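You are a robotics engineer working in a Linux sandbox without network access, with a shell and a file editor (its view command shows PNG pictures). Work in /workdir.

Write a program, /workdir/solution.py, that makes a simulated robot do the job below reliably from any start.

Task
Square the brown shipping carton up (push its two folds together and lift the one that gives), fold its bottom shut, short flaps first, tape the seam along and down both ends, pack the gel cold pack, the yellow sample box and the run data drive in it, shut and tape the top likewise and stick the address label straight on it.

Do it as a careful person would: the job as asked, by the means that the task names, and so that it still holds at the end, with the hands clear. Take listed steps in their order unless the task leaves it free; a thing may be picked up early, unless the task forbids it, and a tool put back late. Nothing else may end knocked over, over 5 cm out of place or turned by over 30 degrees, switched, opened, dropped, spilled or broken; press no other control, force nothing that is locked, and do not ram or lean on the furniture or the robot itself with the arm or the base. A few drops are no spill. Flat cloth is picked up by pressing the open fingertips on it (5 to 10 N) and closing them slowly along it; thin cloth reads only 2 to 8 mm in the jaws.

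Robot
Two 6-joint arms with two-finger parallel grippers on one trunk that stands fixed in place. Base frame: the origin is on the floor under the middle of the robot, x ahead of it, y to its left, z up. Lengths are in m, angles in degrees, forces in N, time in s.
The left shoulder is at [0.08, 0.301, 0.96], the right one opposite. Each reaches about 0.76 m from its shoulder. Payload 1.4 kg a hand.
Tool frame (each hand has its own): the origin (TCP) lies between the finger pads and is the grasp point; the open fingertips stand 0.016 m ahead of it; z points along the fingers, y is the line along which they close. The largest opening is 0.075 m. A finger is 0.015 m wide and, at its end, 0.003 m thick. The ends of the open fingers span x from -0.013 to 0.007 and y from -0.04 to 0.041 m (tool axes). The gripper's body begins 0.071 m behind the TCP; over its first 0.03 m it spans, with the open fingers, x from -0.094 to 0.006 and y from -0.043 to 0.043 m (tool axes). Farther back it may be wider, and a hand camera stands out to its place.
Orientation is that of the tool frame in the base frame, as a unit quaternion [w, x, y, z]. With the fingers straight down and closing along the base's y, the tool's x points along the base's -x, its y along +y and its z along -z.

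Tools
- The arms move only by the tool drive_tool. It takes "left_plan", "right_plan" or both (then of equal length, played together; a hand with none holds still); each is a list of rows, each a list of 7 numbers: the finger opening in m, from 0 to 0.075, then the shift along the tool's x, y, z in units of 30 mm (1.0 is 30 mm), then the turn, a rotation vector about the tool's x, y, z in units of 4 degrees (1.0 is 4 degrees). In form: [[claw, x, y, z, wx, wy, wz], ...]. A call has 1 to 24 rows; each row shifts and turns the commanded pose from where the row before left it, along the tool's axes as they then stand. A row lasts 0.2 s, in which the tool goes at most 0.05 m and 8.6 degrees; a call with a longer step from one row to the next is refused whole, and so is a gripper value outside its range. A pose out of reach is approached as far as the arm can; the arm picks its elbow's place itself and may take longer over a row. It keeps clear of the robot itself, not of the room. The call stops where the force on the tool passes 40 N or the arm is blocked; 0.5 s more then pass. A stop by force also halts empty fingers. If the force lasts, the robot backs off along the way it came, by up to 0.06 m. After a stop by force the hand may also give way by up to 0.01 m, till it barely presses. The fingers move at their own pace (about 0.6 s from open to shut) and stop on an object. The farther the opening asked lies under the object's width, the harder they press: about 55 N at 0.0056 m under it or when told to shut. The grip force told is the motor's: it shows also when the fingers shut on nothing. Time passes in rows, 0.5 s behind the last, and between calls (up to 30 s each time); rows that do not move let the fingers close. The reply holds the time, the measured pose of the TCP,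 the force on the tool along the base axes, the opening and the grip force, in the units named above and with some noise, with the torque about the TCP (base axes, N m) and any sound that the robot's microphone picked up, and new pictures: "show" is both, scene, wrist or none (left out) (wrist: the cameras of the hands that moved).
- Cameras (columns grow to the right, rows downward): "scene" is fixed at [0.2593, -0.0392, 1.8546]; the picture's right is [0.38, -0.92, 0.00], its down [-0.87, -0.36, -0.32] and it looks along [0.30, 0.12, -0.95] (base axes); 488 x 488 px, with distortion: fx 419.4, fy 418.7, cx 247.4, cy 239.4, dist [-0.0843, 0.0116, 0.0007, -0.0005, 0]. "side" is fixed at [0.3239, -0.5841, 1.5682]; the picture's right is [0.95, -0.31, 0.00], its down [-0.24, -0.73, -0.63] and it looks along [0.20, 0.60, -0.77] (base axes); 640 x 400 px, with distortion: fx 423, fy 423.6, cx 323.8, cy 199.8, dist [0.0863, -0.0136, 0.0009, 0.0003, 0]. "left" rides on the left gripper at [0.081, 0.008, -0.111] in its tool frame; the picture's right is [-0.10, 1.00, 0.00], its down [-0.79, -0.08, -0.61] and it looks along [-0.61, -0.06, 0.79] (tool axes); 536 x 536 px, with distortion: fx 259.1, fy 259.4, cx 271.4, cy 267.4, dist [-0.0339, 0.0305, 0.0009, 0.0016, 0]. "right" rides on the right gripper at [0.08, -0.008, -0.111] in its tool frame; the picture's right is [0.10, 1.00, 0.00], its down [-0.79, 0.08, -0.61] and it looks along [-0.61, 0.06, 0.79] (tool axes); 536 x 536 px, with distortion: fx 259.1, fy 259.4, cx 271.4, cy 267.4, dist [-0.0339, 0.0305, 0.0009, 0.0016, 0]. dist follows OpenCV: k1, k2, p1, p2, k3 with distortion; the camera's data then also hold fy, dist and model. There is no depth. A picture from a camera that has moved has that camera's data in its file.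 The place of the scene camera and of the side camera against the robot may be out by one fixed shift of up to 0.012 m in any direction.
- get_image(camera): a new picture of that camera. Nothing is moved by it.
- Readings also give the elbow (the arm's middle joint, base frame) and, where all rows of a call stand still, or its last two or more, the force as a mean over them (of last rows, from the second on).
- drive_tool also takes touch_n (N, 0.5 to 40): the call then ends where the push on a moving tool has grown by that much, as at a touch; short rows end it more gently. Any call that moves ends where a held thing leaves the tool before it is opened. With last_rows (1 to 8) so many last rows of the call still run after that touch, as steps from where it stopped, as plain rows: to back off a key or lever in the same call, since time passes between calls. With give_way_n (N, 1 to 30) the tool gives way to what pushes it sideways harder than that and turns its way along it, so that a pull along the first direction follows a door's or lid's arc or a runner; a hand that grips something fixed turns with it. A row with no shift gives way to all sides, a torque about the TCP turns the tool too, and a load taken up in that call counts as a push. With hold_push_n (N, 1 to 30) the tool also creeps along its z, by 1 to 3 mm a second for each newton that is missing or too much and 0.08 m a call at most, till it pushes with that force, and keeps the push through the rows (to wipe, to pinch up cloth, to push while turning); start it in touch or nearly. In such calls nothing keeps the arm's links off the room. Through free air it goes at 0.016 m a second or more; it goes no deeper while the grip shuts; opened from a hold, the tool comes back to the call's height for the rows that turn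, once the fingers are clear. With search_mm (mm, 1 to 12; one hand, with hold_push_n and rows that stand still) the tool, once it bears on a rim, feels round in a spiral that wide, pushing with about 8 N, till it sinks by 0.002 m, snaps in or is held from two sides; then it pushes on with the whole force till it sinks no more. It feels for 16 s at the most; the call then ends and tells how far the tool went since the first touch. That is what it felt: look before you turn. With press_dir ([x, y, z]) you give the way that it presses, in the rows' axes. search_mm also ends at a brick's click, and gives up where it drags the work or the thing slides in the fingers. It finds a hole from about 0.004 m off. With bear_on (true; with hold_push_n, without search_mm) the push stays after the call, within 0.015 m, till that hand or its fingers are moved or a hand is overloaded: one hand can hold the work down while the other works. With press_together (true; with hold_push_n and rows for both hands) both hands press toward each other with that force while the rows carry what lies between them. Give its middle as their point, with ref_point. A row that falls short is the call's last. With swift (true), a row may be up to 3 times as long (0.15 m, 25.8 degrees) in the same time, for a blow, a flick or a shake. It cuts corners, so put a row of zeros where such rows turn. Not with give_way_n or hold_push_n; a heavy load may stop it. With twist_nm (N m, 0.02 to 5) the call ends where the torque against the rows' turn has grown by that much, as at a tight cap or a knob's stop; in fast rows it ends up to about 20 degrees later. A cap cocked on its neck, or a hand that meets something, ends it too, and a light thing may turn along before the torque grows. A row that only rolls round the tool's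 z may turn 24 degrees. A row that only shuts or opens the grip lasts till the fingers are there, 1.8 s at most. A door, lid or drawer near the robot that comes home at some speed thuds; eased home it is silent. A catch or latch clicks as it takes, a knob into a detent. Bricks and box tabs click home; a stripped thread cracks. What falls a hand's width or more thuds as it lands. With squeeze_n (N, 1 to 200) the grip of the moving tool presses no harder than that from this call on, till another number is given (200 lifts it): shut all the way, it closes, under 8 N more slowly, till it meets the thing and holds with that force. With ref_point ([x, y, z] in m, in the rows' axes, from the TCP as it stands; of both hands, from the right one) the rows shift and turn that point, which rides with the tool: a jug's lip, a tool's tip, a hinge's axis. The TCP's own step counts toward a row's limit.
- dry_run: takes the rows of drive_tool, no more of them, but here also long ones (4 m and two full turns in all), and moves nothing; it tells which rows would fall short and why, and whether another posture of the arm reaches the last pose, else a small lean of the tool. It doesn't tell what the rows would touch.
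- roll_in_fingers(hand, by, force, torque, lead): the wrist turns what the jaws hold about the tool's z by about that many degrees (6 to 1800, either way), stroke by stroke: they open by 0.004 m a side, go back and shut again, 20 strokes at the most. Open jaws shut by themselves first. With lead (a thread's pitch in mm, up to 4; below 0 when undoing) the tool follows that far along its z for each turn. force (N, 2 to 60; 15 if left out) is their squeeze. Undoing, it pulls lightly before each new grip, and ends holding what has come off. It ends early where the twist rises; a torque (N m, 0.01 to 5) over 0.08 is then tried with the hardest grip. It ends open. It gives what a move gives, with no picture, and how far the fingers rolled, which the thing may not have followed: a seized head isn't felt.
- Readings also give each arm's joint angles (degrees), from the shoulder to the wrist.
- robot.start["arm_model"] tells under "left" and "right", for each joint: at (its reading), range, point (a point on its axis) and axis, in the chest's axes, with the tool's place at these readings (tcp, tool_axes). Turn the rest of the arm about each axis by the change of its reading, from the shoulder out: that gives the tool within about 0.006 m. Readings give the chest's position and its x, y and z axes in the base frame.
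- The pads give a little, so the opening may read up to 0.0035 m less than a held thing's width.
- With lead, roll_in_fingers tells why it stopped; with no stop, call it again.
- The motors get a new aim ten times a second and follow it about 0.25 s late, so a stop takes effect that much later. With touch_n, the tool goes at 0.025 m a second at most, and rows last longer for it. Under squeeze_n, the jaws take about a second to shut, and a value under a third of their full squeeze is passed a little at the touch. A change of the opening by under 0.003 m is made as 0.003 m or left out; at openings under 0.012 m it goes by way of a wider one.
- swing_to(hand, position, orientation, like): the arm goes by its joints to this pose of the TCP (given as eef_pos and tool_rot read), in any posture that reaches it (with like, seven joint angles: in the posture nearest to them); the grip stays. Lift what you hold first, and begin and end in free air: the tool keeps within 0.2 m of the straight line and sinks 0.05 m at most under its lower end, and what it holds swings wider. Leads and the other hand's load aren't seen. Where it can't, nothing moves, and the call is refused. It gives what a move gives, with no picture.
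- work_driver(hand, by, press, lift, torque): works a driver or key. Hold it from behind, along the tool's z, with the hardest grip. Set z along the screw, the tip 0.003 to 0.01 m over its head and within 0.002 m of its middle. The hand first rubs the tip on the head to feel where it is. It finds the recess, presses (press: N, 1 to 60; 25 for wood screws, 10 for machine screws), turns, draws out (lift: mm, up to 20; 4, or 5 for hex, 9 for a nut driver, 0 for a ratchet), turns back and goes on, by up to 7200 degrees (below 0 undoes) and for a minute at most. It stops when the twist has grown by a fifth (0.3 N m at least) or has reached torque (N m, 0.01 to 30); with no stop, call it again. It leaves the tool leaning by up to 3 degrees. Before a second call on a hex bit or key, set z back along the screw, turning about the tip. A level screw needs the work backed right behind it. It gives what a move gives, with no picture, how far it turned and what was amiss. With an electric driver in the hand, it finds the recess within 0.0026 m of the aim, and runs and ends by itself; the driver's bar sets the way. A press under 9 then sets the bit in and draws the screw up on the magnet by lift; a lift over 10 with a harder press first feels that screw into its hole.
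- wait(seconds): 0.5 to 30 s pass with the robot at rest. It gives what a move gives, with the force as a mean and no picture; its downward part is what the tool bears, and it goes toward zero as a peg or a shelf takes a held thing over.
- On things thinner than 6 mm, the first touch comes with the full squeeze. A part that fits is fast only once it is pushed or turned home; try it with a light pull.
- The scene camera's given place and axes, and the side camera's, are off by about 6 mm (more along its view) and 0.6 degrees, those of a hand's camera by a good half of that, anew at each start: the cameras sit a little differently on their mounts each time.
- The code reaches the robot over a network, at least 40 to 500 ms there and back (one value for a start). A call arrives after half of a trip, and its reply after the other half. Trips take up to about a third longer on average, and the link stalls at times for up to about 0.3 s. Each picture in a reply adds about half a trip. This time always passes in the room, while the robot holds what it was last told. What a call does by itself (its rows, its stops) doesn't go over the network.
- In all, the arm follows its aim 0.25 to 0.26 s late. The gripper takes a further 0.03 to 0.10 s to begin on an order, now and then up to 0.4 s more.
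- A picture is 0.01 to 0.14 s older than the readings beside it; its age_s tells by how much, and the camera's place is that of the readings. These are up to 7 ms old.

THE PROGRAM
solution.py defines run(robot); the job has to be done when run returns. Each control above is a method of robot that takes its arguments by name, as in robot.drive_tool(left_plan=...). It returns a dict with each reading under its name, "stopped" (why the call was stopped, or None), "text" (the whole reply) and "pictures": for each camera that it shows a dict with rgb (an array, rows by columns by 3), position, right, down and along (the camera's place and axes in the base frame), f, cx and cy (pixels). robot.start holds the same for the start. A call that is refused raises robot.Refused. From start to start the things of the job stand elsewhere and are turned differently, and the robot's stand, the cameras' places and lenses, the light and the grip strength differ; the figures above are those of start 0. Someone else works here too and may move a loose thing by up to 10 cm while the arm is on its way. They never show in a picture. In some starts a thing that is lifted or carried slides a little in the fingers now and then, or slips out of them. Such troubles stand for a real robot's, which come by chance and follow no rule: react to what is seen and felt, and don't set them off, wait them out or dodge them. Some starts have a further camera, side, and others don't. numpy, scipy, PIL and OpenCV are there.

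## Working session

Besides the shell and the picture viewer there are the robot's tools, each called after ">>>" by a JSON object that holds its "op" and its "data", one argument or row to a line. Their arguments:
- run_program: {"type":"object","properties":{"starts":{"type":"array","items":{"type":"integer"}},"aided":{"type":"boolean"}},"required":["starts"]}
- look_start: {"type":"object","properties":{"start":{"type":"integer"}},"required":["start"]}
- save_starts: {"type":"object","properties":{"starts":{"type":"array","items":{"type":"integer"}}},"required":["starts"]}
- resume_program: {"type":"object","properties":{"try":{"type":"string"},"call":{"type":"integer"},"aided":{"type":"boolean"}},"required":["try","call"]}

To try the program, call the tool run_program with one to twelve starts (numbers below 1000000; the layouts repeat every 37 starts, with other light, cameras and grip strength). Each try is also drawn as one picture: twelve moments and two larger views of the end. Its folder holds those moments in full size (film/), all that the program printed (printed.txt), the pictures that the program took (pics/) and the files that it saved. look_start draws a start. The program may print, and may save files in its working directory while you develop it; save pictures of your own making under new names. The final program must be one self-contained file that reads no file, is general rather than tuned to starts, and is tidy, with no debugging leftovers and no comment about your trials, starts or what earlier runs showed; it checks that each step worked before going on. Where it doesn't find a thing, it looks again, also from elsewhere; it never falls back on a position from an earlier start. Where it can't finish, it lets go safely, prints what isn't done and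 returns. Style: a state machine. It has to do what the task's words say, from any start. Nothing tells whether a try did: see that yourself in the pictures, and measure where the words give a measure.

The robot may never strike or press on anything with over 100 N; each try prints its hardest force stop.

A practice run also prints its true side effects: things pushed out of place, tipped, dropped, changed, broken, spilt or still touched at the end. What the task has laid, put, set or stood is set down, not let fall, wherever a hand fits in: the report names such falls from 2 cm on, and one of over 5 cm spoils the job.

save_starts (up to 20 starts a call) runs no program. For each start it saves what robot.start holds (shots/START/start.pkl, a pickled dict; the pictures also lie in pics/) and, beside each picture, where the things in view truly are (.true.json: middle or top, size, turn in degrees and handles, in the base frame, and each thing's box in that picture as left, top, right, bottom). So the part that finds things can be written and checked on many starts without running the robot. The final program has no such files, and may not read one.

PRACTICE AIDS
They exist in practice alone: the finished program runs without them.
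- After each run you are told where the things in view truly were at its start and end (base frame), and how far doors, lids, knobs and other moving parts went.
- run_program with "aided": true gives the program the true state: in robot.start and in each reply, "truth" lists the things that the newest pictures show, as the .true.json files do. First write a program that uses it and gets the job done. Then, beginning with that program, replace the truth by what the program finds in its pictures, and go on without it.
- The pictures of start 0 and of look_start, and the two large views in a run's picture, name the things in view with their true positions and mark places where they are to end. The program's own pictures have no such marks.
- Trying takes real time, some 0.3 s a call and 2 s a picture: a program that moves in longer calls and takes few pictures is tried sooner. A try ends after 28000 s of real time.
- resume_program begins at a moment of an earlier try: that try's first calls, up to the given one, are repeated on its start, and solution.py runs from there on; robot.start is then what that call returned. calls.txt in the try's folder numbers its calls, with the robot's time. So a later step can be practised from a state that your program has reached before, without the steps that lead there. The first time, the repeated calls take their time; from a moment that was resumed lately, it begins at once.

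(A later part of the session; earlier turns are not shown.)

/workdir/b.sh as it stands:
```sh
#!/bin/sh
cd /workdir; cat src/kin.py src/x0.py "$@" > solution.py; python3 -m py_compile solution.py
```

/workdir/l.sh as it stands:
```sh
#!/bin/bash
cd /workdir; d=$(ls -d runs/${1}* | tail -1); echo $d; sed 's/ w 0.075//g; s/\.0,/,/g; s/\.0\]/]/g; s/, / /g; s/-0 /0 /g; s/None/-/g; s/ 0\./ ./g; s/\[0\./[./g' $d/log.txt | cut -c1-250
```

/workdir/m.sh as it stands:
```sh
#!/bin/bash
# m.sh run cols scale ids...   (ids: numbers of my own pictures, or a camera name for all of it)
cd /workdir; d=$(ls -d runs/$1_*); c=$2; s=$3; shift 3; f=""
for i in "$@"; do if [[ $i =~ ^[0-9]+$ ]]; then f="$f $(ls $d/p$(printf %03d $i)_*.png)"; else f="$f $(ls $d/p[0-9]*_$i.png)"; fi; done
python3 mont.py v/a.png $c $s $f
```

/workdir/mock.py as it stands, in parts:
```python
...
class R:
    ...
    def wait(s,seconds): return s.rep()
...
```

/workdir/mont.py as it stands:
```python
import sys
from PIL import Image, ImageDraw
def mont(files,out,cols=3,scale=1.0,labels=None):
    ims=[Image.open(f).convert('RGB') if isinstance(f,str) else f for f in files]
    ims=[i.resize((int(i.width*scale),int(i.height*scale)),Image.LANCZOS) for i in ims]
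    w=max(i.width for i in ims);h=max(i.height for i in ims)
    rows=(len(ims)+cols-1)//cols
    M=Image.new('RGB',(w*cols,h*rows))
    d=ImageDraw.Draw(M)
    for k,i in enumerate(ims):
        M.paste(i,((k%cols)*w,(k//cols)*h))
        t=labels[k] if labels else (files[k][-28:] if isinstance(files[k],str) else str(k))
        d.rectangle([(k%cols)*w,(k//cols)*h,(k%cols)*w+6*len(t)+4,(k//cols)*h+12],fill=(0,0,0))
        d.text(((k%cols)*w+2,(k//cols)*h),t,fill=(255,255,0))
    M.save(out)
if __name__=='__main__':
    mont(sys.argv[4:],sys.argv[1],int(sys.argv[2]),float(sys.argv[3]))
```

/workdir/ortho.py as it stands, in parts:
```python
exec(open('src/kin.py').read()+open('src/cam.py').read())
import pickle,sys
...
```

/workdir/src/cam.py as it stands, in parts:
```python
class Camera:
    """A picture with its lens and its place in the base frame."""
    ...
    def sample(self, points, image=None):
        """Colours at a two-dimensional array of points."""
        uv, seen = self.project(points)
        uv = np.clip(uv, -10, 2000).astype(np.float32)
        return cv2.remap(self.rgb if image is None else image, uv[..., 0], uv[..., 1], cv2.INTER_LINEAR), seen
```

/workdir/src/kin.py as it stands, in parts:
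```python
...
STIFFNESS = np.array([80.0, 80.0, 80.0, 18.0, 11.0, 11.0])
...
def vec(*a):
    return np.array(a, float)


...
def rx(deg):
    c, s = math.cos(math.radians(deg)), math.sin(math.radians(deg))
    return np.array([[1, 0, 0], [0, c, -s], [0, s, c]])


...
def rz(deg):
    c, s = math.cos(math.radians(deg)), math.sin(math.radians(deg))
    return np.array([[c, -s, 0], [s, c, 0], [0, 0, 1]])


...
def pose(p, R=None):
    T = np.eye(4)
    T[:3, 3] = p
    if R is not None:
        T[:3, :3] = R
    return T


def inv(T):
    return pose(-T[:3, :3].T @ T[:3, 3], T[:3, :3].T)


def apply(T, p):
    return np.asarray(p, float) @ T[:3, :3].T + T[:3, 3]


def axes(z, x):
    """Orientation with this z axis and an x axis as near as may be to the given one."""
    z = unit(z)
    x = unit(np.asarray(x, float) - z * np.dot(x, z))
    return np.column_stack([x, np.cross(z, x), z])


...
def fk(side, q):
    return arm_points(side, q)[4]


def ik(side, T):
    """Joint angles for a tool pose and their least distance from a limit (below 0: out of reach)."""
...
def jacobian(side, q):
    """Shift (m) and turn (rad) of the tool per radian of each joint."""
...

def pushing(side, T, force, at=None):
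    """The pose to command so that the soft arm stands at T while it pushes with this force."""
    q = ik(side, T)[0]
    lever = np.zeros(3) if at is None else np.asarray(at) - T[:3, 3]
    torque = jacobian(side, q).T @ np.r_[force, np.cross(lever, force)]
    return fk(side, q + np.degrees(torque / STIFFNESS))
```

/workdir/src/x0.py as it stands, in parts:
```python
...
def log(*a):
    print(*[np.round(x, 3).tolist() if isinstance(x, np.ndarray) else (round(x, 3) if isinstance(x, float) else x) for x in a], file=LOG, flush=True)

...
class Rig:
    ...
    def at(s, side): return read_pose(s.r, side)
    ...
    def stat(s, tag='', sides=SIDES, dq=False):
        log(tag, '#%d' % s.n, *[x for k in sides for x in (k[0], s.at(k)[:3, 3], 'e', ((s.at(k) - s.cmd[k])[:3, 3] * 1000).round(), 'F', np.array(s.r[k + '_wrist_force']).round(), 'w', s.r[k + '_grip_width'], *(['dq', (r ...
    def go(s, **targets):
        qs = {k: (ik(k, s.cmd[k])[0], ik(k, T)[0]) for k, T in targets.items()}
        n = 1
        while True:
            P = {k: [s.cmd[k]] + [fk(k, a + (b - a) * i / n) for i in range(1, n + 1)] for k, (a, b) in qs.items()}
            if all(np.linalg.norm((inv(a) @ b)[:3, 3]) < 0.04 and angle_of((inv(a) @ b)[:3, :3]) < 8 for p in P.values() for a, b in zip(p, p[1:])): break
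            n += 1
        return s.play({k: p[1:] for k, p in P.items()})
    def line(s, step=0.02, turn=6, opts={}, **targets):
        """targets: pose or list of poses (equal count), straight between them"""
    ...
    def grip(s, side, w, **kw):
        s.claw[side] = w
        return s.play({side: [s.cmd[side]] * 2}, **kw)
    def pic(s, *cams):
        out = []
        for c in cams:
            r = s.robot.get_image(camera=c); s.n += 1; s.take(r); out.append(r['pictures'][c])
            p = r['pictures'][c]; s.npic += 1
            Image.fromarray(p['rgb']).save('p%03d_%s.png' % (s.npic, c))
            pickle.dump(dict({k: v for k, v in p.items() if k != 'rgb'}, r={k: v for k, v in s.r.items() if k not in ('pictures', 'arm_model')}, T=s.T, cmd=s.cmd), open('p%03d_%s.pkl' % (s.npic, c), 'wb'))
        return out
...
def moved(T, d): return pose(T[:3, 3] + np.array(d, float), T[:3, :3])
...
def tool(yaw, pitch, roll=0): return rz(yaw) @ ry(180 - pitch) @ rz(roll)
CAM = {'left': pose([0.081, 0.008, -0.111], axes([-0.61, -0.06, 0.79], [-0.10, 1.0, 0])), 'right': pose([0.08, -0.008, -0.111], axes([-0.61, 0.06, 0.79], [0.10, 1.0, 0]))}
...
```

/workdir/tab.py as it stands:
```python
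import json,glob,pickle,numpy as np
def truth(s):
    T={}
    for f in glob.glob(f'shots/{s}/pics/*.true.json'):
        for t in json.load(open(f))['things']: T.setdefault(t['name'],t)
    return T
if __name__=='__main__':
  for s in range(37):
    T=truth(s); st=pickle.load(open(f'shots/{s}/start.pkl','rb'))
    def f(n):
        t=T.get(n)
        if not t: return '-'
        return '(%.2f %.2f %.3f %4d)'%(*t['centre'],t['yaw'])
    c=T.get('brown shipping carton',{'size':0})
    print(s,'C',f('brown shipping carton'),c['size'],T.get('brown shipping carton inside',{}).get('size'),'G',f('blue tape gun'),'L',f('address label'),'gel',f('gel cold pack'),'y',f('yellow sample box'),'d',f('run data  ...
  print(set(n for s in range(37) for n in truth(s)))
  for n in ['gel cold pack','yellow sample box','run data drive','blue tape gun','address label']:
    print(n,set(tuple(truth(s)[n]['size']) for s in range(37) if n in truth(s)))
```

```bash
cd /workdir && ./l.sh
```

```text
runs/012_start22
!! margin left -13.176 [-40 56 63 101 43 -56]
  >> ['left hand out of reach approached as far as the arm can: row 5 (row 5: joint 4 at its end (1 is at the shoulder); short by .019 m and 1.0 degrees)' 'the left forearm leant on something up to 5 N']
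!! margin right -3.991 [55 67 14 83 96 56]
held 100 54.5 [.6 -0.6 .4]
!! margin right -33.913 [58 62 14 90 98 59]
  >> ["right hand out of reach approached as far as the arm can: row 1 (row 1: the arm can't take that pose from this posture; short by .007 m and .0 degrees)"]
  BOX 100 [.366 .278 .742] -92.0 0 walls [54.5 125.5 54.5] bot [.1 0 .1 .1] top [0 0 .5 0]
!! margin right -3.99 [57 68 14 83 97 59]
held 135 27.1 [.8 0 1.5]
!! margin right -50.287 [62 63 14 90 99 64]
  >> ["right hand out of reach approached as far as the arm can: row 1 (row 1: the arm can't take that pose from this posture; short by .007 m and .0 degrees)"]
  BOX 135 [.363 .309 .742] -95.0 0 walls [27 153 27] bot [.1 0 .1 .1] top [0 0 .5 0]
!! margin right -0.055 [60 67 28 71 99 63]
!! margin right -3.992 [58 68 14 83 98 63]
held 150 11.0 [-1.3 -1.8 1.2]
!! margin right -56.781 [64 64 14 91 101 69]
  >> ["right hand out of reach approached as far as the arm can: row 2 (row 2: the arm can't take that pose from this posture; short by .012 m and .0 degrees)"]
  BOX 150 [.363 .309 .742] -95.0 0 walls [15.2 164.8 15.2] bot [.1 0 .1 .1] top [0 0 .5 0]
!! margin right -0.05 [62 71 28 68 100 67]
!! margin right -3.992 [58 68 14 83 98 63]
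  >> ["right hand out of reach approached as far as the arm can: row 9 (row 9: the arm would meet the robot's body; short by .009 m and .0 degrees)"]
held 165 2.7 [-1.3 -2.3 .8]
!! margin right -58.915 [65 64 14 92 100 70]
  >> ["right hand out of reach approached as far as the arm can: row 3 (row 3: the arm can't take that pose from this posture; short by .012 m and .0 degrees)"]
  BOX 165 [.363 .309 .742] -95.0 0 walls [8 172 8] bot [.1 0 .1 .1] top [0 0 .3 0]
!! margin right -3.992 [58 68 14 83 98 63]
  >> ["right hand out of reach approached as far as the arm can: row 12 (row 12: the arm would meet the robot's body; short by .011 m and .0 degrees)"]
held 175 4.3 [-0.8 -1.7 1.1]
!! margin right -58.21 [65 64 14 90 101 69]
  >> ["right hand out of reach approached as far as the arm can: row 3 (row 3: the arm can't take that pose from this posture; short by .012 m and .0 degrees)"]
  BOX 175 [.363 .309 .742] -95.0 0 walls [5.7 174.3 5.7] bot [.1 0 .1 .1] top [0 0 .3 0]
```

```bash
cd /workdir && ls runs/003_start0 runs/004_start32 runs/005_start30 | tr '\n' ' '; ls v pics | tr '\n' ' '
```

```text
runs/003_start0: calls.txt film film.png pics printed.txt solution.py  runs/004_start32: calls.txt film film.png pics printed.txt solution.py  runs/005_start30: calls.txt film film.png log.txt p001_left.pkl p001_left.png p002_right.pkl p002_right.png p003_left.pkl p003_left.png p004_right.pkl p004_right.png p005_scene.pkl p005_scene.png p006_scene.pkl p006_scene.png p007_side.pkl p007_side.png p008_scene.pkl p008_scene.png p009_side.pkl p009_side.png p010_scene.pkl p010_scene.png p011_side.pkl p011_side.png p012_scene.pkl p012_scene.png p013_side.pkl p013_side.png p014_scene.pkl p014_scene.png p015_side.pkl p015_side.png p016_scene.pkl p016_scene.png p017_side.pkl p017_side.png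 p018_scene.pkl p018_scene.png pics printed.txt solution.py pics:  v: a.png b.png c.png 
```

```bash
cd /workdir && python3 mont.py v/a.png 4 0.5 runs/004_start32/pics/*right*.png; ls runs/004_start32/pics/ runs/003_start0/pics | grep png | tr '\n' ' '
```

```text
000_left.png 000_right.png 000_scene.png 000_side.png 002_right.png 004_right.png 006_right.png 009_right.png 012_right.png 014_right.png 017_right.png 019_left.png 021_left.png 024_side.png 000_left.png 000_right.png 000_scene.png 000_side.png 004_right.png 006_right.png 008_right.png 011_right.png 013_right.png 037_left.png 039_left.png 041_left.png 
```

View /workdir/v/a.png

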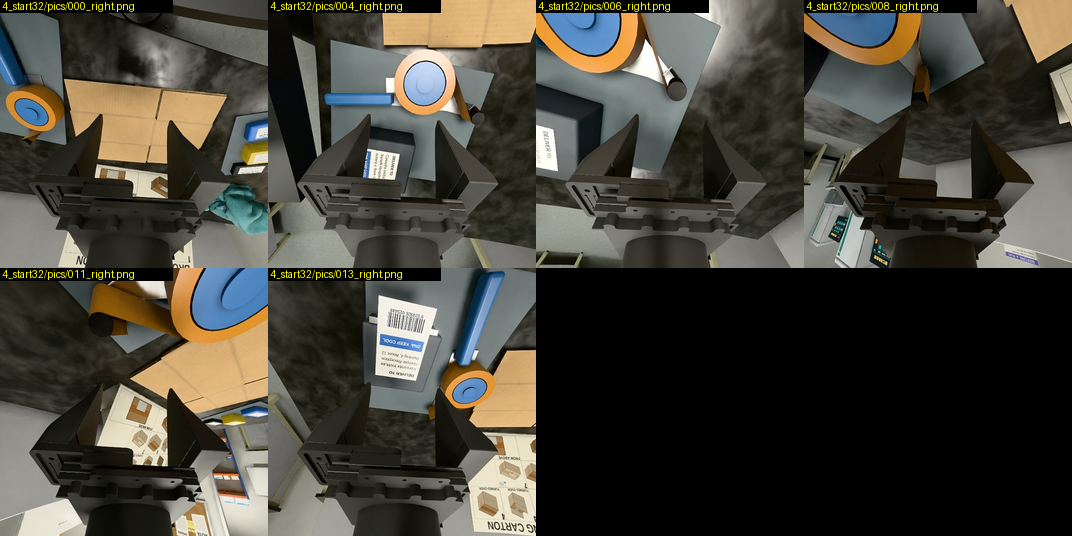

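```bash
cd /workdir && cat > /tmp/gz.py <<'EOF'
import sys,json,numpy as np,cv2
from PIL import Image
exec(open('src/kin.py').read()); exec(open('src/cam.py').read())
sys.path.insert(0,'.')
from tab import truth
d='runs/004_start32/pics/'
def cam(n):
    j=json.load(open(d+n+'.json')); j['rgb']=np.array(Image.open(d+n+'.png').convert('RGB')); return j
j=cam('004_right'); print({k:v for k,v in j.items() if k!='rgb'})
t=truth(32); g=[v for k,v in t.items() if 'gun' in k][0]; print(g)
c=Camera(j); h=np.array(g['handles'][0])
R=rz(g['yaw'])
u,v=np.meshgrid(np.arange(-0.10,0.30,0.0004),np.arange(0.10,-0.06,-0.0004))
P=h+u[...,None]*R[:,0]+v[...,None]*R[:,1]; P[...,2]=0.80
im,_=c.sample(P); im=im.copy()
for a in np.arange(-0.10,0.30,0.02): x=int((a+0.1)/0.0004); cv2.line(im,(x,0),(x,8),(255,0,0)); cv2.putText(im,'%d'%round(a*1000),(x,20),0,0.35,(255,255,0))
for a in np.arange(-0.06,0.10,0.02): y=int((0.1-a)/0.0004); cv2.line(im,(0,y),(8,y),(255,0,0)); cv2.putText(im,'%d'%round(a*1000),(10,y),0,0.35,(255,255,0))
a=cv2.resize(cam('006_right')['rgb'][40:240,200:400],(500,500),interpolation=cv2.INTER_CUBIC)
b=cv2.resize(cam('011_right')['rgb'][0:200,140:340],(500,500),interpolation=cv2.INTER_CUBIC)
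out=np.vstack([im[:,:1000],np.hstack([a,b])]); Image.fromarray(out).save('v/a.png')
EOF
python3 /tmp/gz.py
```

```text
{'position': [0.3503, -0.219, 1.044], 'right': [1.0, 0.0054, 0.0001], 'down': [0.005, -0.9366, 0.3506], 'along': [0.0019, -0.3506, -0.9366], 'f': 259.1, 'cx': 271.4, 'cy': 267.4, 'fy': 259.4, 'dist': [-0.0339, 0.0305, 0.0009, 0.0016, 0], 'model': 'radial', 'age_s': 0.075}
{'name': 'blue tape gun', 'centre': [0.346, -0.223, 0.774], 'size': [0.307, 0.125, 0.058], 'yaw': 3.0, 'tilt': 0, 'foot_top_z': [0.745, 0.803], 'handles': [[0.254, -0.245, 0.774]], 'box': [155, 201, 248, 343]}
```

View /workdir/v/a.png

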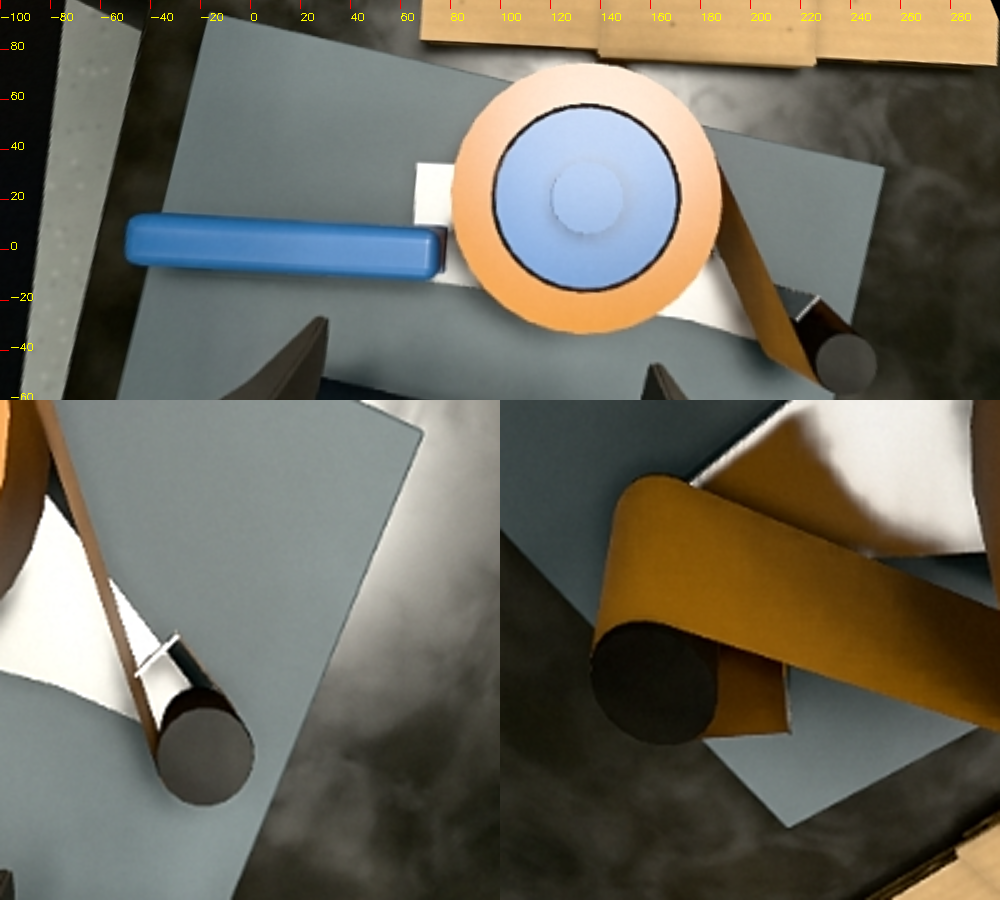

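```bash
cd /workdir
cat >> src/x0.py <<'EOF'
def gunframe(g):
    t = g.T['blue tape gun']; return pose(t['handles'][0], rz(t['yaw']))
def gunlog(g, tag=''):
    t = g.T['blue tape gun']; log('  GUN', tag, t['centre'], t['handles'], t['yaw'], t['tilt'], 'in tool', (apply(inv(g.at('right')), [t['handles'][0], t['centre']]) * 1000).round())
EOF
cat > src/e3.py <<'EOF'

def run(robot):
    g = Rig(robot); g.claw['left'] = 0.0; g.claw['right'] = 0.06
    g.go(left=pose((0.25, 0.45, 0.95), tool(0, 10)), right=pose((0.3, -0.2, 0.95), tool(0, 0))); g.pic('side')
    G = gunframe(g); A = pose((0.012, 0, -0.008), axes([0, 0, -1], [-1, 0, 0])); B = pose((0.03, 0, -0.008), axes([0, 0, -1], [1, 0, 0]))
    g.go(right=moved(G @ A, (0, 0, 0.08))); g.line(right=G @ A, step=0.012); g.stat('at', ['right']); g.pic('right')
    g.grip('right', 0); g.stat('shut', ['right']); gunlog(g); log(g.r['right_finger_force'])
    g.line(right=moved(G @ A, (0, 0, 0.12)), step=0.012); g.pic('side', 'right'); g.stat('up', ['right'], True); gunlog(g)
    G2 = pose((0.36, -0.02, 0.774 + 0.006), rz(125))
    g.go(right=moved(G2 @ A, (0, 0, 0.12))); g.line(right=G2 @ A, step=0.012); g.grip('right', 0.06); g.line(right=moved(G2 @ A, (0, 0, 0.1))); g.pic('side'); gunlog(g)
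    t = g.T['blue tape gun']; d = np.array(t['centre']) - t['handles'][0]; G = pose(t['handles'][0], rz(math.degrees(math.atan2(d[1], d[0])) - 10.4))
    if abs(G[1, 3] - G2[1, 3]) > 0.05: G = G2
    g.go(right=moved(G @ B, (0, 0, 0.1))); g.line(right=G @ B, step=0.012); g.stat('at', ['right']); g.pic('right')
    g.grip('right', 0); g.stat('shut', ['right']); gunlog(g)
    g.line(right=moved(G @ B, (0, 0, 0.2)), step=0.015); g.pic('side'); g.stat('up', ['right'], True); gunlog(g)
    g.go(right=pose((0.33, 0.0, 1.08), axes([1, 1, -0.3], [-1, 1, -0.2])))
    g.go(right=pose((0.38, 0.0, 1.06), axes([1, 0, 0], [0, 0, -1]))); g.pic('side', 'right', 'scene'); g.stat('level', ['right'], True); gunlog(g)
    robot.wait(seconds=0.5); log(g.n + 1, g.cmd)
EOF
./b.sh src/e3.py; python3 mock.py 22
```

```text
ok
```

>>> {"op": "run_program", "data": {
  "starts": [22],
  "aided": true
}}

```text
start 22: the program ran to its end; ended at 54 s after 26 calls; force stops 0; side effects: parcel gun is still touched; picture: runs/013_start22/film.png
truly, at the start (base frame, m): gel cold pack middle [0.412, 0.656, 0.757], turned 142.0 degrees; brown shipping carton inside top [0.323, 0.219, 0.828], turned -91.0 degrees; yellow sample box middle [0.348, 0.59, 0.765], turned 139.0 degrees; run data drive middle [0.284, 0.524, 0.754], turned 135.0 degrees; address label middle [0.4, -0.3, 0.821], turned -85.0 degrees; brown shipping carton back bottom flap middle [0.272, 0.049, 0.752], turned to 0.0 degrees (shut 90.0, open 0.0); brown shipping carton back wall middle [0.366, 0.048, 0.752], turned to 178.0 degrees (shut 90.0, open 0.0); brown shipping carton left bottom flap middle [0.278, 0.254, 0.749], turned to 0.0 degrees (shut 90.0, open 0.0); brown shipping carton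 front bottom flap middle [0.273, 0.219, 0.742], turned to 0.0 degrees (shut 90.0, open 0.0); brown shipping carton right top flap middle [0.455, 0.012, 0.745], turned to -0.0 degrees (shut 90.0, open 0.0); brown shipping carton back top flap middle [0.459, 0.047, 0.752], turned to 0.0 degrees (shut 90.0, open 0.0); brown shipping carton left wall middle [0.368, 0.253, 0.749], turned to 2.0 degrees (shut 90.0, open 0.0); blue tape gun middle [0.43, -0.142, 0.774], turned 15.0 degrees; brown shipping carton left top flap middle [0.458, 0.253, 0.749], turned to 0.0 degrees (shut 90.0, open 0.0); brown shipping carton front top flap middle [0.461, 0.217, 0.742], turned to 0.0 degrees (shut 90.0, open 0.0); packing tool board middle [0.448, -0.22, 0.742], turned -85.0 degrees
truly, at the end (base frame, m): gel cold pack middle [0.412, 0.656, 0.757], turned 142.0 degrees; brown shipping carton inside top [0.323, 0.219, 0.828], turned -91.0 degrees; yellow sample box middle [0.348, 0.59, 0.765], turned 139.0 degrees; run data drive middle [0.284, 0.524, 0.754], turned 135.0 degrees; address label middle [0.4, -0.3, 0.821], turned -85.0 degrees; blue tape gun middle [0.363, -0.027, 0.986], turned -136.0 degrees; outgoing goods board middle [0.348, 0.59, 0.742], turned 136.0 degrees; brown shipping carton left bottom flap middle [0.278, 0.254, 0.748], turned to 0.2 degrees (shut 90.0, open 0.0); brown shipping carton back wall middle [0.366, 0.049, 0.752], turned to 178.0 degrees (shut 90.0, open 0.0); brown shipping carton left wall middle [0.367, 0.254, 0.749], turned to 2.0 degrees (shut 90.0, open 0.0); brown shipping carton front bottom flap middle [0.273, 0.219, 0.742], turned to 0.1 degrees (shut 90.0, open 0.0); brown shipping carton back top flap middle [0.459, 0.048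, 0.752], turned to -0.5 degrees (shut 90.0, open 0.0); brown shipping carton right top flap middle [0.455, 0.013, 0.745], turned to -0.0 degrees (shut 90.0, open 0.0); brown shipping carton back bottom flap middle [0.272, 0.049, 0.751], turned to 0.3 degrees (shut 90.0, open 0.0); brown shipping carton left top flap middle [0.457, 0.253, 0.749], turned to 0.0 degrees (shut 90.0, open 0.0); brown shipping carton front top flap middle [0.461, 0.218, 0.742], turned to 0.0 degrees (shut 90.0, open 0.0)
truly, parts that move: brown shipping carton back bottom flap turns from 90 (shut) to 0 (open) degrees: 0 at the start, 0 to 0.5 on the way, 0.3 at the end; brown shipping carton back wall turns from 90 (shut) to 0 (open) degrees: 178 at the start, 178 to 178 on the way, 178 at the end; brown shipping carton left bottom flap turns from 90 (shut) to 0 (open) degrees: 0 at the start, 0 to 0.2 on the way, 0.2 at the end; brown shipping carton front bottom flap turns from 90 (shut) to 0 (open) degrees: 0 at the start, 0 to 0.1 on the way, 0.1 at the end; brown shipping carton right top flap turns from 90 (shut) to 0 (open) degrees: -0 at the start, -0 to -0 on the way, -0 at the end; brown shipping carton back top flap turns from 90 (shut) to 0 (open) degrees: 0 at the start, -0.5 to 0 on the way, -0.5 at the end; brown shipping carton left wall turns from 90 (shut) to 0 (open) degrees: 2 at the start, 2 to 2 on the way, 2 at the end; brown shipping carton left top flap turns from 90 (shut) to 0 (open) degrees: 0 at the start, 0 to 0 on the way, 0 at the end
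```

```bash
cd /workdir && ./l.sh | head -24; ./m.sh 013 3 0.6 2 3 4 6 8 9
```

```text
runs/013_start22
at #4 r [.359 -0.18 .772] e [3 1 6] F [0 0 2] w .06
shut #6 r [.358 -0.18 .771] e [2 0 5] F [0 0 0] w .022
  GUN  [.43 -0.142 .774] [[.344 -0.183 .774]] 15.0 0 in tool [[14 1 -4] [-80 19 -2]]
59.5
up #9 r [.342 -0.188 .872] e [-13 -7 -13] F [-1 0 -6] w .022 dq [-0.2 1.8 1.6 .9 .3 .1]
  GUN  [.413 -0.149 .868] [[.327 -0.19 .876]] 15.0 5 in tool [[16 2 -2] [-78 20 -2]]
  GUN  [.297 .053 .781] [[.365 -0.015 .779]] 125.0 2 in tool [[9 -13 84] [-86 4 82]]
at #16 r [.349 .013 .779] e [1 3 8] F [0 0 1] w .06
shut #18 r [.348 .012 .778] e [1 2 7] F [0 0 4] w .022
  GUN  [.299 .054 .781] [[.368 -0.012 .779]] 126.0 2 in tool [[-31 2 -1] [63 -17 -3]]
up #20 r [.349 .003 .952] e [1 -7 -19] F [-3 -3 -6] w .022 dq [.1 1.7 1.2 -0.2 2 .1]
  GUN  [.3 .045 .952] [[.368 -0.021 .954]] 125.0 2 in tool [[-31 2 -1] [62 -16 -2]]
level #25 r [.377 -0.007 1.037] e [-3 -7 -23] F [-1 -2 -4] w .022 dq [-0.2 0 1.8 4.8 -0.7 1.2]
  GUN  [.363 -0.027 .986] [[.369 -0.004 1.078]] -136.0 86 in tool [[-41 0 -10] [53 -16 -11]]
26 {'left': array([[-9.84807753e-01  3.94841323e-17  1.73648178e-01,
         2.50000000e-01],
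       [-7.81518854e-17  1.00000000e+00 -2.86477791e-16,
         4.50000000e-01],
       [-1.73648178e-01 -2.99897388e-16 -9.84807753e-01,
         9.50000000e-01],
       [ .00000000e+00  .00000000e+00  .00000000e+00,
         1.00000000e+00]]) 'right': array([[ 2.79203128e-17 -1.89385789e-16  1.00000000e+00,
         3.80000000e-01],
```

View /workdir/v/a.png

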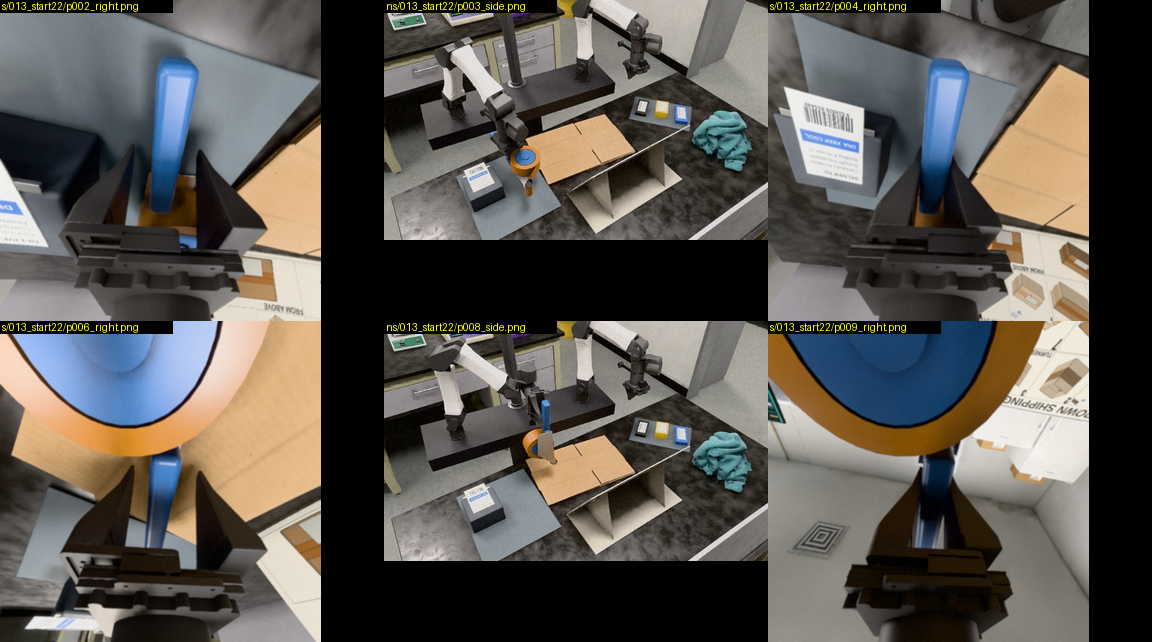

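```bash
cd /workdir && python3 - <<'EOF'
s=open('src/kin.py').read()
i=s.index('def pushing')
s=s[:i]+'''def pushing(side, T, force, at=None, more=()):
    """The pose to command so that the soft arm stands at T while it exerts these forces at these points."""
    q = ik(side, T)[0]
    wrench = np.zeros(6)
    for f, p in [(force, T[:3, 3] if at is None else at), *more]:
        wrench += np.r_[f, np.cross(np.asarray(p) - T[:3, 3], f)]
    return fk(side, q + np.degrees(jacobian(side, q).T @ wrench / STIFFNESS))
'''
open('src/kin.py','w').write(s)
EOF
cat >> src/x0.py <<'EOF'
def lookat(side, eye, target, x=(0, 0, -1), down=18):
    """tool pose whose camera stands at eye and has the target in the free upper half"""
    C = axes(np.array(target, float) - eye, np.cross(-np.array(x, float), np.array(target, float) - eye)) @ rx(-down)
    return pose(eye, C) @ inv(CAM[side])
EOF
cat > src/e4.py <<'EOF'

def run(robot):
    g = Rig(robot); g.claw['left'] = 0.075; g.claw['right'] = 0.0
    g.cmd = dict(right=pose((0.38, 0.0, 1.06), axes([1, 0, 0], [0, 0, -1])), left=pose((0.25, 0.45, 0.95), tool(0, 10)))
    RO = vec(0.194, 0.033, -0.010)
    def W(y, z, psi, f=0, t=0):
        R = rx(-psi) @ axes([1, 0, 0], [0, 0, -1]); p = vec(0.366, y, z); T = pose(p - R @ RO, R)
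        return pushing('right', T, vec(0, t, -f), p, [(vec(0, 0, 4.3), apply(T, [0.08, -0.015, 0]))])
    def st(tag):
        T = g.at('right'); log(tag, '#%d' % g.n, 'roller', apply(T, RO), 'psi', round(math.degrees(math.atan2(-T[1, 0], -T[2, 0]))), 'F', np.round(g.r['right_wrist_force'], 1), 'M', np.round(g.r['right_moment'], 2), g.T['back wall']['centre'])
    g.go(right=W(-0.05, 0.80, 15), left=pose((0.45, 0.17, 0.90), tool(-100, 50, 0))); st('over'); g.pic('left')
    g.line(right=W(-0.05, 0.766, 15, 6), step=0.005); st('press'); g.pic('left')
    for y in (-0.03, 0.0, 0.03, 0.06):
        g.line(right=W(y, 0.766, 15, 6, 2), left=moved(g.cmd['left'], (0, 0.03, 0)), step=0.005); st(y)
    g.pic('left', 'side')
    for psi in (0, -15, -30, -40, -50, -60):
        g.line(right=W(0.06, 0.766 + max(0, -psi - 45) * 0.0005, psi, 4, 3), step=0.015, turn=3); st(psi)
    g.pic('left', 'side')
    g.line(right=W(0.09, 0.79, -60, 0, 3), step=0.005); st('pull'); g.pic('left')
    g.line(right=W(0.09, 0.88, -30, 0, 0), step=0.01); st('up'); g.pic('left', 'side')
    log([k for k in g.T if 'tape' in k])
EOF
./b.sh src/e4.py; python3 mock.py runs/013_start22/p010_scene.pkl
```

```text
!! margin left -4.335 [-12.0, 43.0, 72.0, 90.0, 45.0, -122.0]
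!! margin right -3.148 [55.0, 24.0, 156.0, -91.0, 142.0, 31.0]
!! margin right -17.43 [51.0, 34.0, 161.0, -105.0, 138.0, 40.0]
!! margin right -32.619 [47.0, 48.0, 162.0, -121.0, 134.0, 50.0]
!! margin right -45.118 [43.0, 62.0, 161.0, -133.0, 130.0, 59.0]
!! margin right -44.559 [44.0, 61.0, 161.0, -133.0, 131.0, 59.0]
!! margin right -34.572 [49.0, 47.0, 159.0, -123.0, 136.0, 62.0]
```

```bash
cd /workdir && python3 - <<'EOF'
s=open('src/e4.py').read()
s=s.replace("R = rx(-psi) @ axes([1, 0, 0], [0, 0, -1]); p = vec(0.366, y, z)","R = Y @ rx(-psi) @ axes([1, 0, 0], [0, 0, -1]); p = vec(0.43, 0.04, z) + y * Y[:, 1]")
s=s.replace("vec(0, t, -f)","Y @ vec(0, t, -f)").replace("    RO = ","    Y = rz(35)\n    RO = ")
s=s.replace("math.atan2(-T[1, 0], -T[2, 0])","math.atan2(-T[:3, 0] @ Y[:, 1], -T[2, 0])")
s=s.replace("pose((0.45, 0.17, 0.90), tool(-100, 50, 0))","pose((0.47, 0.15, 0.88), tool(-85, 40, 0))").replace("(0, 0.03, 0)","(0, 0.02, 0)")
open('src/e4.py','w').write(s)
EOF
./b.sh src/e4.py; python3 mock.py runs/013_start22/p010_scene.pkl
```

```text
!! margin right -1.556 [23.0, 47.0, 132.0, -90.0, 75.0, 50.0]
!! margin right -5.923 [20.0, 55.0, 129.0, -94.0, 72.0, 59.0]
!! margin right -7.101 [25.0, 49.0, 131.0, -95.0, 77.0, 64.0]
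!! margin right -5.46 [26.0, 47.0, 132.0, -93.0, 77.0, 62.0]
```

```bash
cd /workdir && sed -i 's/vec(0.43, 0.04, z)/vec(0.465, 0.055, z)/; s/(0.47, 0.15, 0.88)/(0.48, 0.17, 0.88)/' src/e4.py; ./b.sh src/e4.py; python3 mock.py runs/013_start22/p010_scene.pkl
```

```text
!! margin right 0.291 [25.0, 51.0, 121.0, -88.0, 76.0, 64.0]
```

>>> {"op": "resume_program", "data": {
  "try": "013_start22",
  "call": 26,
  "aided": true
}}

```text
start 22: the program ran to its end; ended at 98 s after 23 calls; force stops 0; side effects: parcel gun is still touched; picture: runs/014_start22/film.png
truly, at the start (base frame, m): gel cold pack middle [0.412, 0.656, 0.757], turned 142.0 degrees; brown shipping carton inside top [0.323, 0.219, 0.828], turned -91.0 degrees; yellow sample box middle [0.348, 0.59, 0.765], turned 139.0 degrees; run data drive middle [0.284, 0.524, 0.754], turned 135.0 degrees; address label middle [0.4, -0.3, 0.821], turned -85.0 degrees; brown shipping carton back bottom flap middle [0.272, 0.049, 0.752], turned to 0.0 degrees (shut 90.0, open 0.0); brown shipping carton back wall middle [0.366, 0.048, 0.752], turned to 178.0 degrees (shut 90.0, open 0.0); brown shipping carton left bottom flap middle [0.278, 0.254, 0.749], turned to 0.0 degrees (shut 90.0, open 0.0); brown shipping carton front bottom flap middle [0.273, 0.219, 0.742], turned to 0.0 degrees (shut 90.0, open 0.0); brown shipping carton right top flap middle [0.455, 0.012, 0.745], turned to -0.0 degrees (shut 90.0, open 0.0); brown shipping carton back top flap middle [0.459, 0.047, 0.752], turned to 0.0 degrees (shut 90.0, open 0.0); brown shipping carton left wall middle [0.368, 0.253, 0.749], turned to 2.0 degrees (shut 90.0, open 0.0); blue tape gun middle [0.43, -0.142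, 0.774], turned 15.0 degrees; brown shipping carton left top flap middle [0.458, 0.253, 0.749], turned to 0.0 degrees (shut 90.0, open 0.0); brown shipping carton front top flap middle [0.461, 0.217, 0.742], turned to 0.0 degrees (shut 90.0, open 0.0); packing tool board middle [0.448, -0.22, 0.742], turned -85.0 degrees
truly, at the end (base frame, m): gel cold pack middle [0.412, 0.656, 0.757], turned 142.0 degrees; brown shipping carton inside top [0.323, 0.219, 0.828], turned -91.0 degrees; yellow sample box middle [0.348, 0.59, 0.765], turned 139.0 degrees; run data drive middle [0.284, 0.524, 0.754], turned 135.0 degrees; address label middle [0.4, -0.3, 0.821], turned -85.0 degrees; blue tape gun middle [0.474, 0.038, 0.962], turned 131.0 degrees; brown shipping carton left top flap middle [0.458, 0.253, 0.749], turned to 0.0 degrees (shut 90.0, open 0.0); brown shipping carton front top flap middle [0.461, 0.218, 0.742], turned to 0.0 degrees (shut 90.0, open 0.0); carton leaflet middle [0.635, 0.199, 0.873], turned -83.0 degrees; brown shipping carton left wall middle [0.368, 0.254, 0.749], turned to 2.0 degrees (shut 90.0, open 0.0); brown shipping carton left bottom flap middle [0.278, 0.255, 0.748], turned to 0.2 degrees (shut 90.0, open 0.0); brown shipping carton back top flap middle [0.459, 0.048, 0.751], turned to 0.4 degrees (shut 90.0, open 0.0); brown shipping carton front bottom flap middle [0.273, 0.22, 0.742], turned to 0.1 degrees (shut 90.0, open 0.0); brown shipping carton back wall middle [0.366, 0.049, 0.752], turned to 178.0 degrees (shut 90.0, open 0.0); brown shipping carton right top flap middle [0.455, 0.013, 0.745], turned to -0.0 degrees (shut 90.0, open 0.0); brown shipping carton back bottom flap middle [0.272, 0.05, 0.751], turned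 to 0.3 degrees (shut 90.0, open 0.0)
truly, parts that move: brown shipping carton back bottom flap turns from 90 (shut) to 0 (open) degrees: 0 at the start, 0 to 0.5 on the way, 0.3 at the end; brown shipping carton back wall turns from 90 (shut) to 0 (open) degrees: 178 at the start, 178 to 178 on the way, 178 at the end; brown shipping carton left bottom flap turns from 90 (shut) to 0 (open) degrees: 0 at the start, 0 to 0.3 on the way, 0.2 at the end; brown shipping carton front bottom flap turns from 90 (shut) to 0 (open) degrees: 0 at the start, 0 to 0.1 on the way, 0.1 at the end; brown shipping carton right top flap turns from 90 (shut) to 0 (open) degrees: -0 at the start, -0.1 to -0 on the way, -0 at the end; brown shipping carton back top flap turns from 90 (shut) to 0 (open) degrees: 0 at the start, -0.5 to 0.4 on the way, 0.4 at the end; brown shipping carton left wall turns from 90 (shut) to 0 (open) degrees: 2 at the start, 2 to 2 on the way, 2 at the end; brown shipping carton left top flap turns from 90 (shut) to 0 (open) degrees: 0 at the start, 0 to 0 on the way, 0 at the end
```

```bash
cd /workdir && ./l.sh; ./m.sh 014 3 0.62 1 2 3 5 8 9
```

```text
runs/014_start22
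over #1 roller [.481 .007 .794] psi 15 F [-1.9 -1.4 -2.7] M [.14 .13 -0.03] [.366 .049 .752]
press #3 roller [.485 .013 .762] psi 15 F [.4 .3 2] M [.07 .2 -0.03] [.366 .048 .75]
-0.03 #5 roller [.469 .037 .762] psi 13 F [-1.6 -1.6 2.5] M [-0.07 .11 -0.07] [.366 .048 .75]
0.0 #6 roller [.452 .062 .763] psi 13 F [-1.8 -3.3 2.7] M [.06 -0.05 .02] [.366 .048 .75]
0.03 #7 roller [.435 .089 .764] psi 13 F [-0.4 -2.9 1.1] M [-0.02 -0.03 .04] [.366 .049 .752]
0.06 #8 roller [.418 .114 .765] psi 13 F [-0.3 -1.3 .1] M [.04 -0.02 .02] [.366 .049 .752]
0 #11 roller [.41 .127 .765] psi -3 F [1 2 -2.1] M [.07 .08 -0.05] [.366 .049 .752]
-15 #12 roller [.403 .118 .766] psi -17 F [0 .1 -0.6] M [.16 0 -0.05] [.366 .049 .752]
-30 #13 roller [.402 .114 .766] psi -32 F [-0.2 -0.3 -0.1] M [.15 .05 -0.03] [.366 .049 .752]
-40 #14 roller [.402 .112 .766] psi -41 F [-2 -0.9 -0.4] M [.13 .03 .01] [.366 .049 .751]
-50 #15 roller [.411 .113 .779] psi -49 F [-2.5 -0.6 2.3] M [-0.08 .09 .08] [.366 .048 .75]
-60 #16 roller [.418 .114 .8] psi -60 F [-2 -3.4 6.8] M [-0.14 .53 .14] [.366 .048 .75]
!! margin right .291 [25 51 121 -88 76 64]
pull #19 roller [.402 .136 .806] psi -61 F [.8 -0.7 -2.4] M [-0.19 -0.13 .04] [.366 .048 .75]
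up #21 roller [.406 .123 .866] psi -30 F [.1 -0.9 -6.5] M [-0.01 -0.12 .01] [.366 .049 .752]
['blue tape gun']
```

View /workdir/v/a.png

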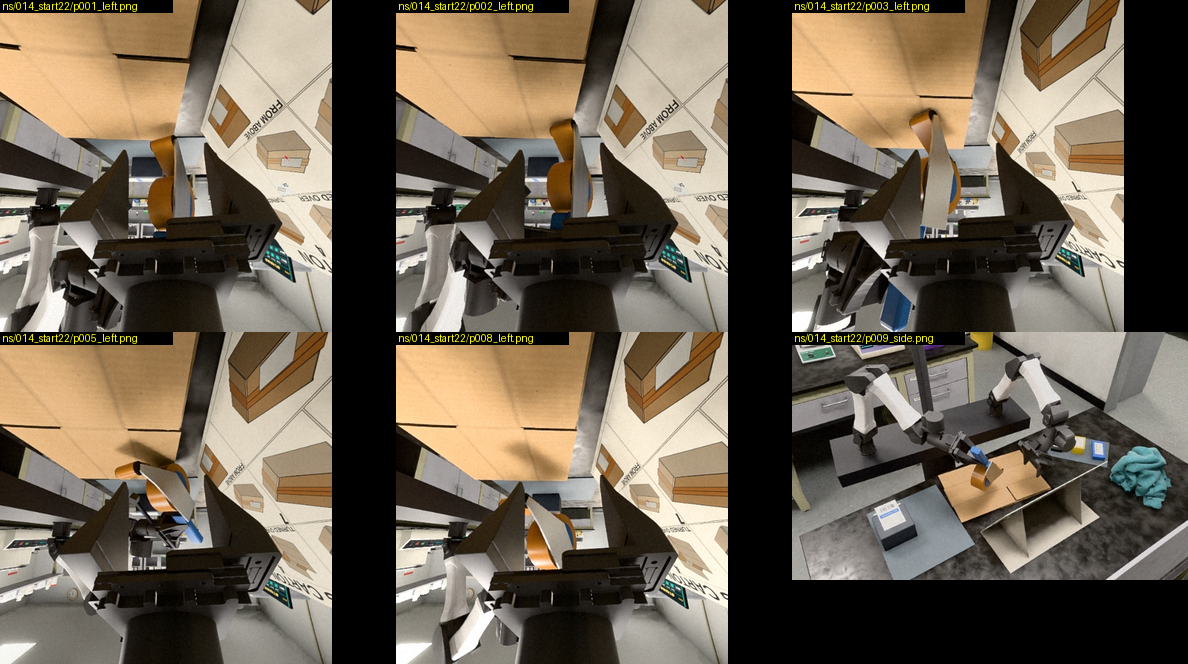

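```bash
cd /workdir && python3 - <<'EOF'
s=open('src/e4.py').read()
i=s.index("    g.go(right=W(-0.05")
s=s[:i].replace("vec(0.465, 0.055, z)","vec(0.43, 0.04, z)").replace("rz(35)","rz(10)")+'''    g.go(left=pose((0.42, 0.30, 0.90), tool(-85, 40, 0)))
    for psi, d in ((40, 1), (5, 1), (5, -1)):
        g.go(right=W(-0.04 * d, 0.80, psi)); g.line(right=W(-0.04 * d, 0.766, psi, 14), step=0.005); st('press')
        g.line(right=W(0.04 * d, 0.766, psi, 14, 2 * d), step=0.004); st('drawn')
        g.line(right=W(0.04 * d, 0.85, psi), step=0.01); st('up'); g.pic('left', 'side')
'''
open('src/e4.py','w').write(s)
EOF
./b.sh src/e4.py; python3 mock.py runs/013_start22/p010_scene.pkl
```

```text
ok
```

>>> {"op": "resume_program", "data": {
  "try": "013_start22",
  "call": 26,
  "aided": true
}}

```text
start 22: the program ran to its end; ended at 118 s after 21 calls; force stops 0; side effects: parcel gun is still touched; picture: runs/015_start22/film.png
truly, at the start (base frame, m): gel cold pack middle [0.412, 0.656, 0.757], turned 142.0 degrees; brown shipping carton inside top [0.323, 0.219, 0.828], turned -91.0 degrees; yellow sample box middle [0.348, 0.59, 0.765], turned 139.0 degrees; run data drive middle [0.284, 0.524, 0.754], turned 135.0 degrees; address label middle [0.4, -0.3, 0.821], turned -85.0 degrees; brown shipping carton back bottom flap middle [0.272, 0.049, 0.752], turned to 0.0 degrees (shut 90.0, open 0.0); brown shipping carton back wall middle [0.366, 0.048, 0.752], turned to 178.0 degrees (shut 90.0, open 0.0); brown shipping carton left bottom flap middle [0.278, 0.254, 0.749], turned to 0.0 degrees (shut 90.0, open 0.0); brown shipping carton front bottom flap middle [0.273, 0.219, 0.742], turned to 0.0 degrees (shut 90.0, open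 0.0); brown shipping carton right top flap middle [0.455, 0.012, 0.745], turned to -0.0 degrees (shut 90.0, open 0.0); brown shipping carton back top flap middle [0.459, 0.047, 0.752], turned to 0.0 degrees (shut 90.0, open 0.0); brown shipping carton left wall middle [0.368, 0.253, 0.749], turned to 2.0 degrees (shut 90.0, open 0.0); blue tape gun middle [0.43, -0.142, 0.774], turned 15.0 degrees; brown shipping carton left top flap middle [0.458, 0.253, 0.749], turned to 0.0 degrees (shut 90.0, open 0.0); brown shipping carton front top flap middle [0.461, 0.217, 0.742], turned to 0.0 degrees (shut 90.0, open 0.0); packing tool board middle [0.448, -0.22, 0.742], turned -85.0 degrees
truly, at the end (base frame, m): gel cold pack middle [0.412, 0.656, 0.757], turned 142.0 degrees; brown shipping carton inside top [0.323, 0.219, 0.828], turned -90.0 degrees; yellow sample box middle [0.348, 0.59, 0.765], turned 139.0 degrees; run data drive middle [0.284, 0.524, 0.754], turned 135.0 degrees; address label middle [0.4, -0.3, 0.821], turned -85.0 degrees; blue tape gun middle [0.44, -0.04, 0.984], turned -106.0 degrees; brown shipping carton left top flap middle [0.457, 0.253, 0.749], turned to 0.0 degrees (shut 90.0, open 0.0); brown shipping carton left wall middle [0.367, 0.254, 0.749], turned to 2.0 degrees (shut 90.0, open 0.0); brown shipping carton front top flap middle [0.461, 0.218, 0.742], turned to -0.0 degrees (shut 90.0, open 0.0); brown shipping carton left bottom flap middle [0.277, 0.254, 0.748], turned to 0.2 degrees (shut 90.0, open 0.0); brown shipping carton front bottom flap middle [0.273, 0.219, 0.742], turned to 0.1 degrees (shut 90.0, open 0.0); carton leaflet middle [0.635, 0.199, 0.873], turned -83.0 degrees; brown shipping carton back top flap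 middle [0.46, 0.048, 0.752], turned to -0.7 degrees (shut 90.0, open 0.0); brown shipping carton right top flap middle [0.455, 0.013, 0.745], turned to 0.0 degrees (shut 90.0, open 0.0); brown shipping carton back wall middle [0.366, 0.049, 0.752], turned to 178.0 degrees (shut 90.0, open 0.0); brown shipping carton back bottom flap middle [0.272, 0.049, 0.751], turned to 0.3 degrees (shut 90.0, open 0.0)
truly, parts that move: brown shipping carton back bottom flap turns from 90 (shut) to 0 (open) degrees: 0 at the start, 0 to 0.3 on the way, 0.3 at the end; brown shipping carton back wall turns from 90 (shut) to 0 (open) degrees: 178 at the start, 178 to 178 on the way, 178 at the end; brown shipping carton left bottom flap turns from 90 (shut) to 0 (open) degrees: 0 at the start, 0 to 0.2 on the way, 0.2 at the end; brown shipping carton front bottom flap turns from 90 (shut) to 0 (open) degrees: 0 at the start, 0 to 0.1 on the way, 0.1 at the end; brown shipping carton right top flap turns from 90 (shut) to 0 (open) degrees: -0 at the start, -0 to -0 on the way, 0 at the end; brown shipping carton back top flap turns from 90 (shut) to 0 (open) degrees: 0 at the start, -0.7 to 0.3 on the way, -0.7 at the end; brown shipping carton left wall turns from 90 (shut) to 0 (open) degrees: 2 at the start, 2 to 2 on the way, 2 at the end; brown shipping carton left top flap turns from 90 (shut) to 0 (open) degrees: 0 at the start, 0 to 0 on the way, 0 at the end
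```

```bash
cd /workdir && ./l.sh; ./m.sh 015 3 0.62 1 3 5 2 4 6
```

```text
runs/015_start22
press #3 roller [.433 0 .761] psi 39 F [-1 -0.8 8.1] M [-0.85 -0.07 -0.09] [.366 .048 .75]
drawn #4 roller [.421 .077 .764] psi 40 F [-0.6 -5 8.7] M [-1.25 -0.19 .02] [.366 .048 .75]
up #5 roller [.422 .076 .838] psi 41 F [-0.2 -1.5 -5.6] M [.34 -0.02 .02] [.366 .049 .752]
press #10 roller [.433 -0.009 .76] psi 7 F [-1.4 -1 6.3] M [.11 .23 .03] [.366 .048 .75]
drawn #11 roller [.422 .084 .763] psi 4 F [-0.6 -2.9 5.3] M [.14 -0.21 0] [.366 .048 .75]
up #12 roller [.416 .075 .838] psi 6 F [.5 2.3 -5.9] M [.19 -0.03 .03] [.366 .049 .752]
press #17 roller [.421 .071 .763] psi 6 F [-1.1 -2 9.3] M [.03 .12 .05] [.366 .048 .75]
drawn #18 roller [.438 -0.009 .759] psi 6 F [.2 1.5 6.5] M [.42 .11 -0.01] [.366 .048 .75]
up #19 roller [.432 -0.007 .839] psi 6 F [.1 -0.3 -6.3] M [.14 -0.05 -0.01] [.366 .049 .752]
```

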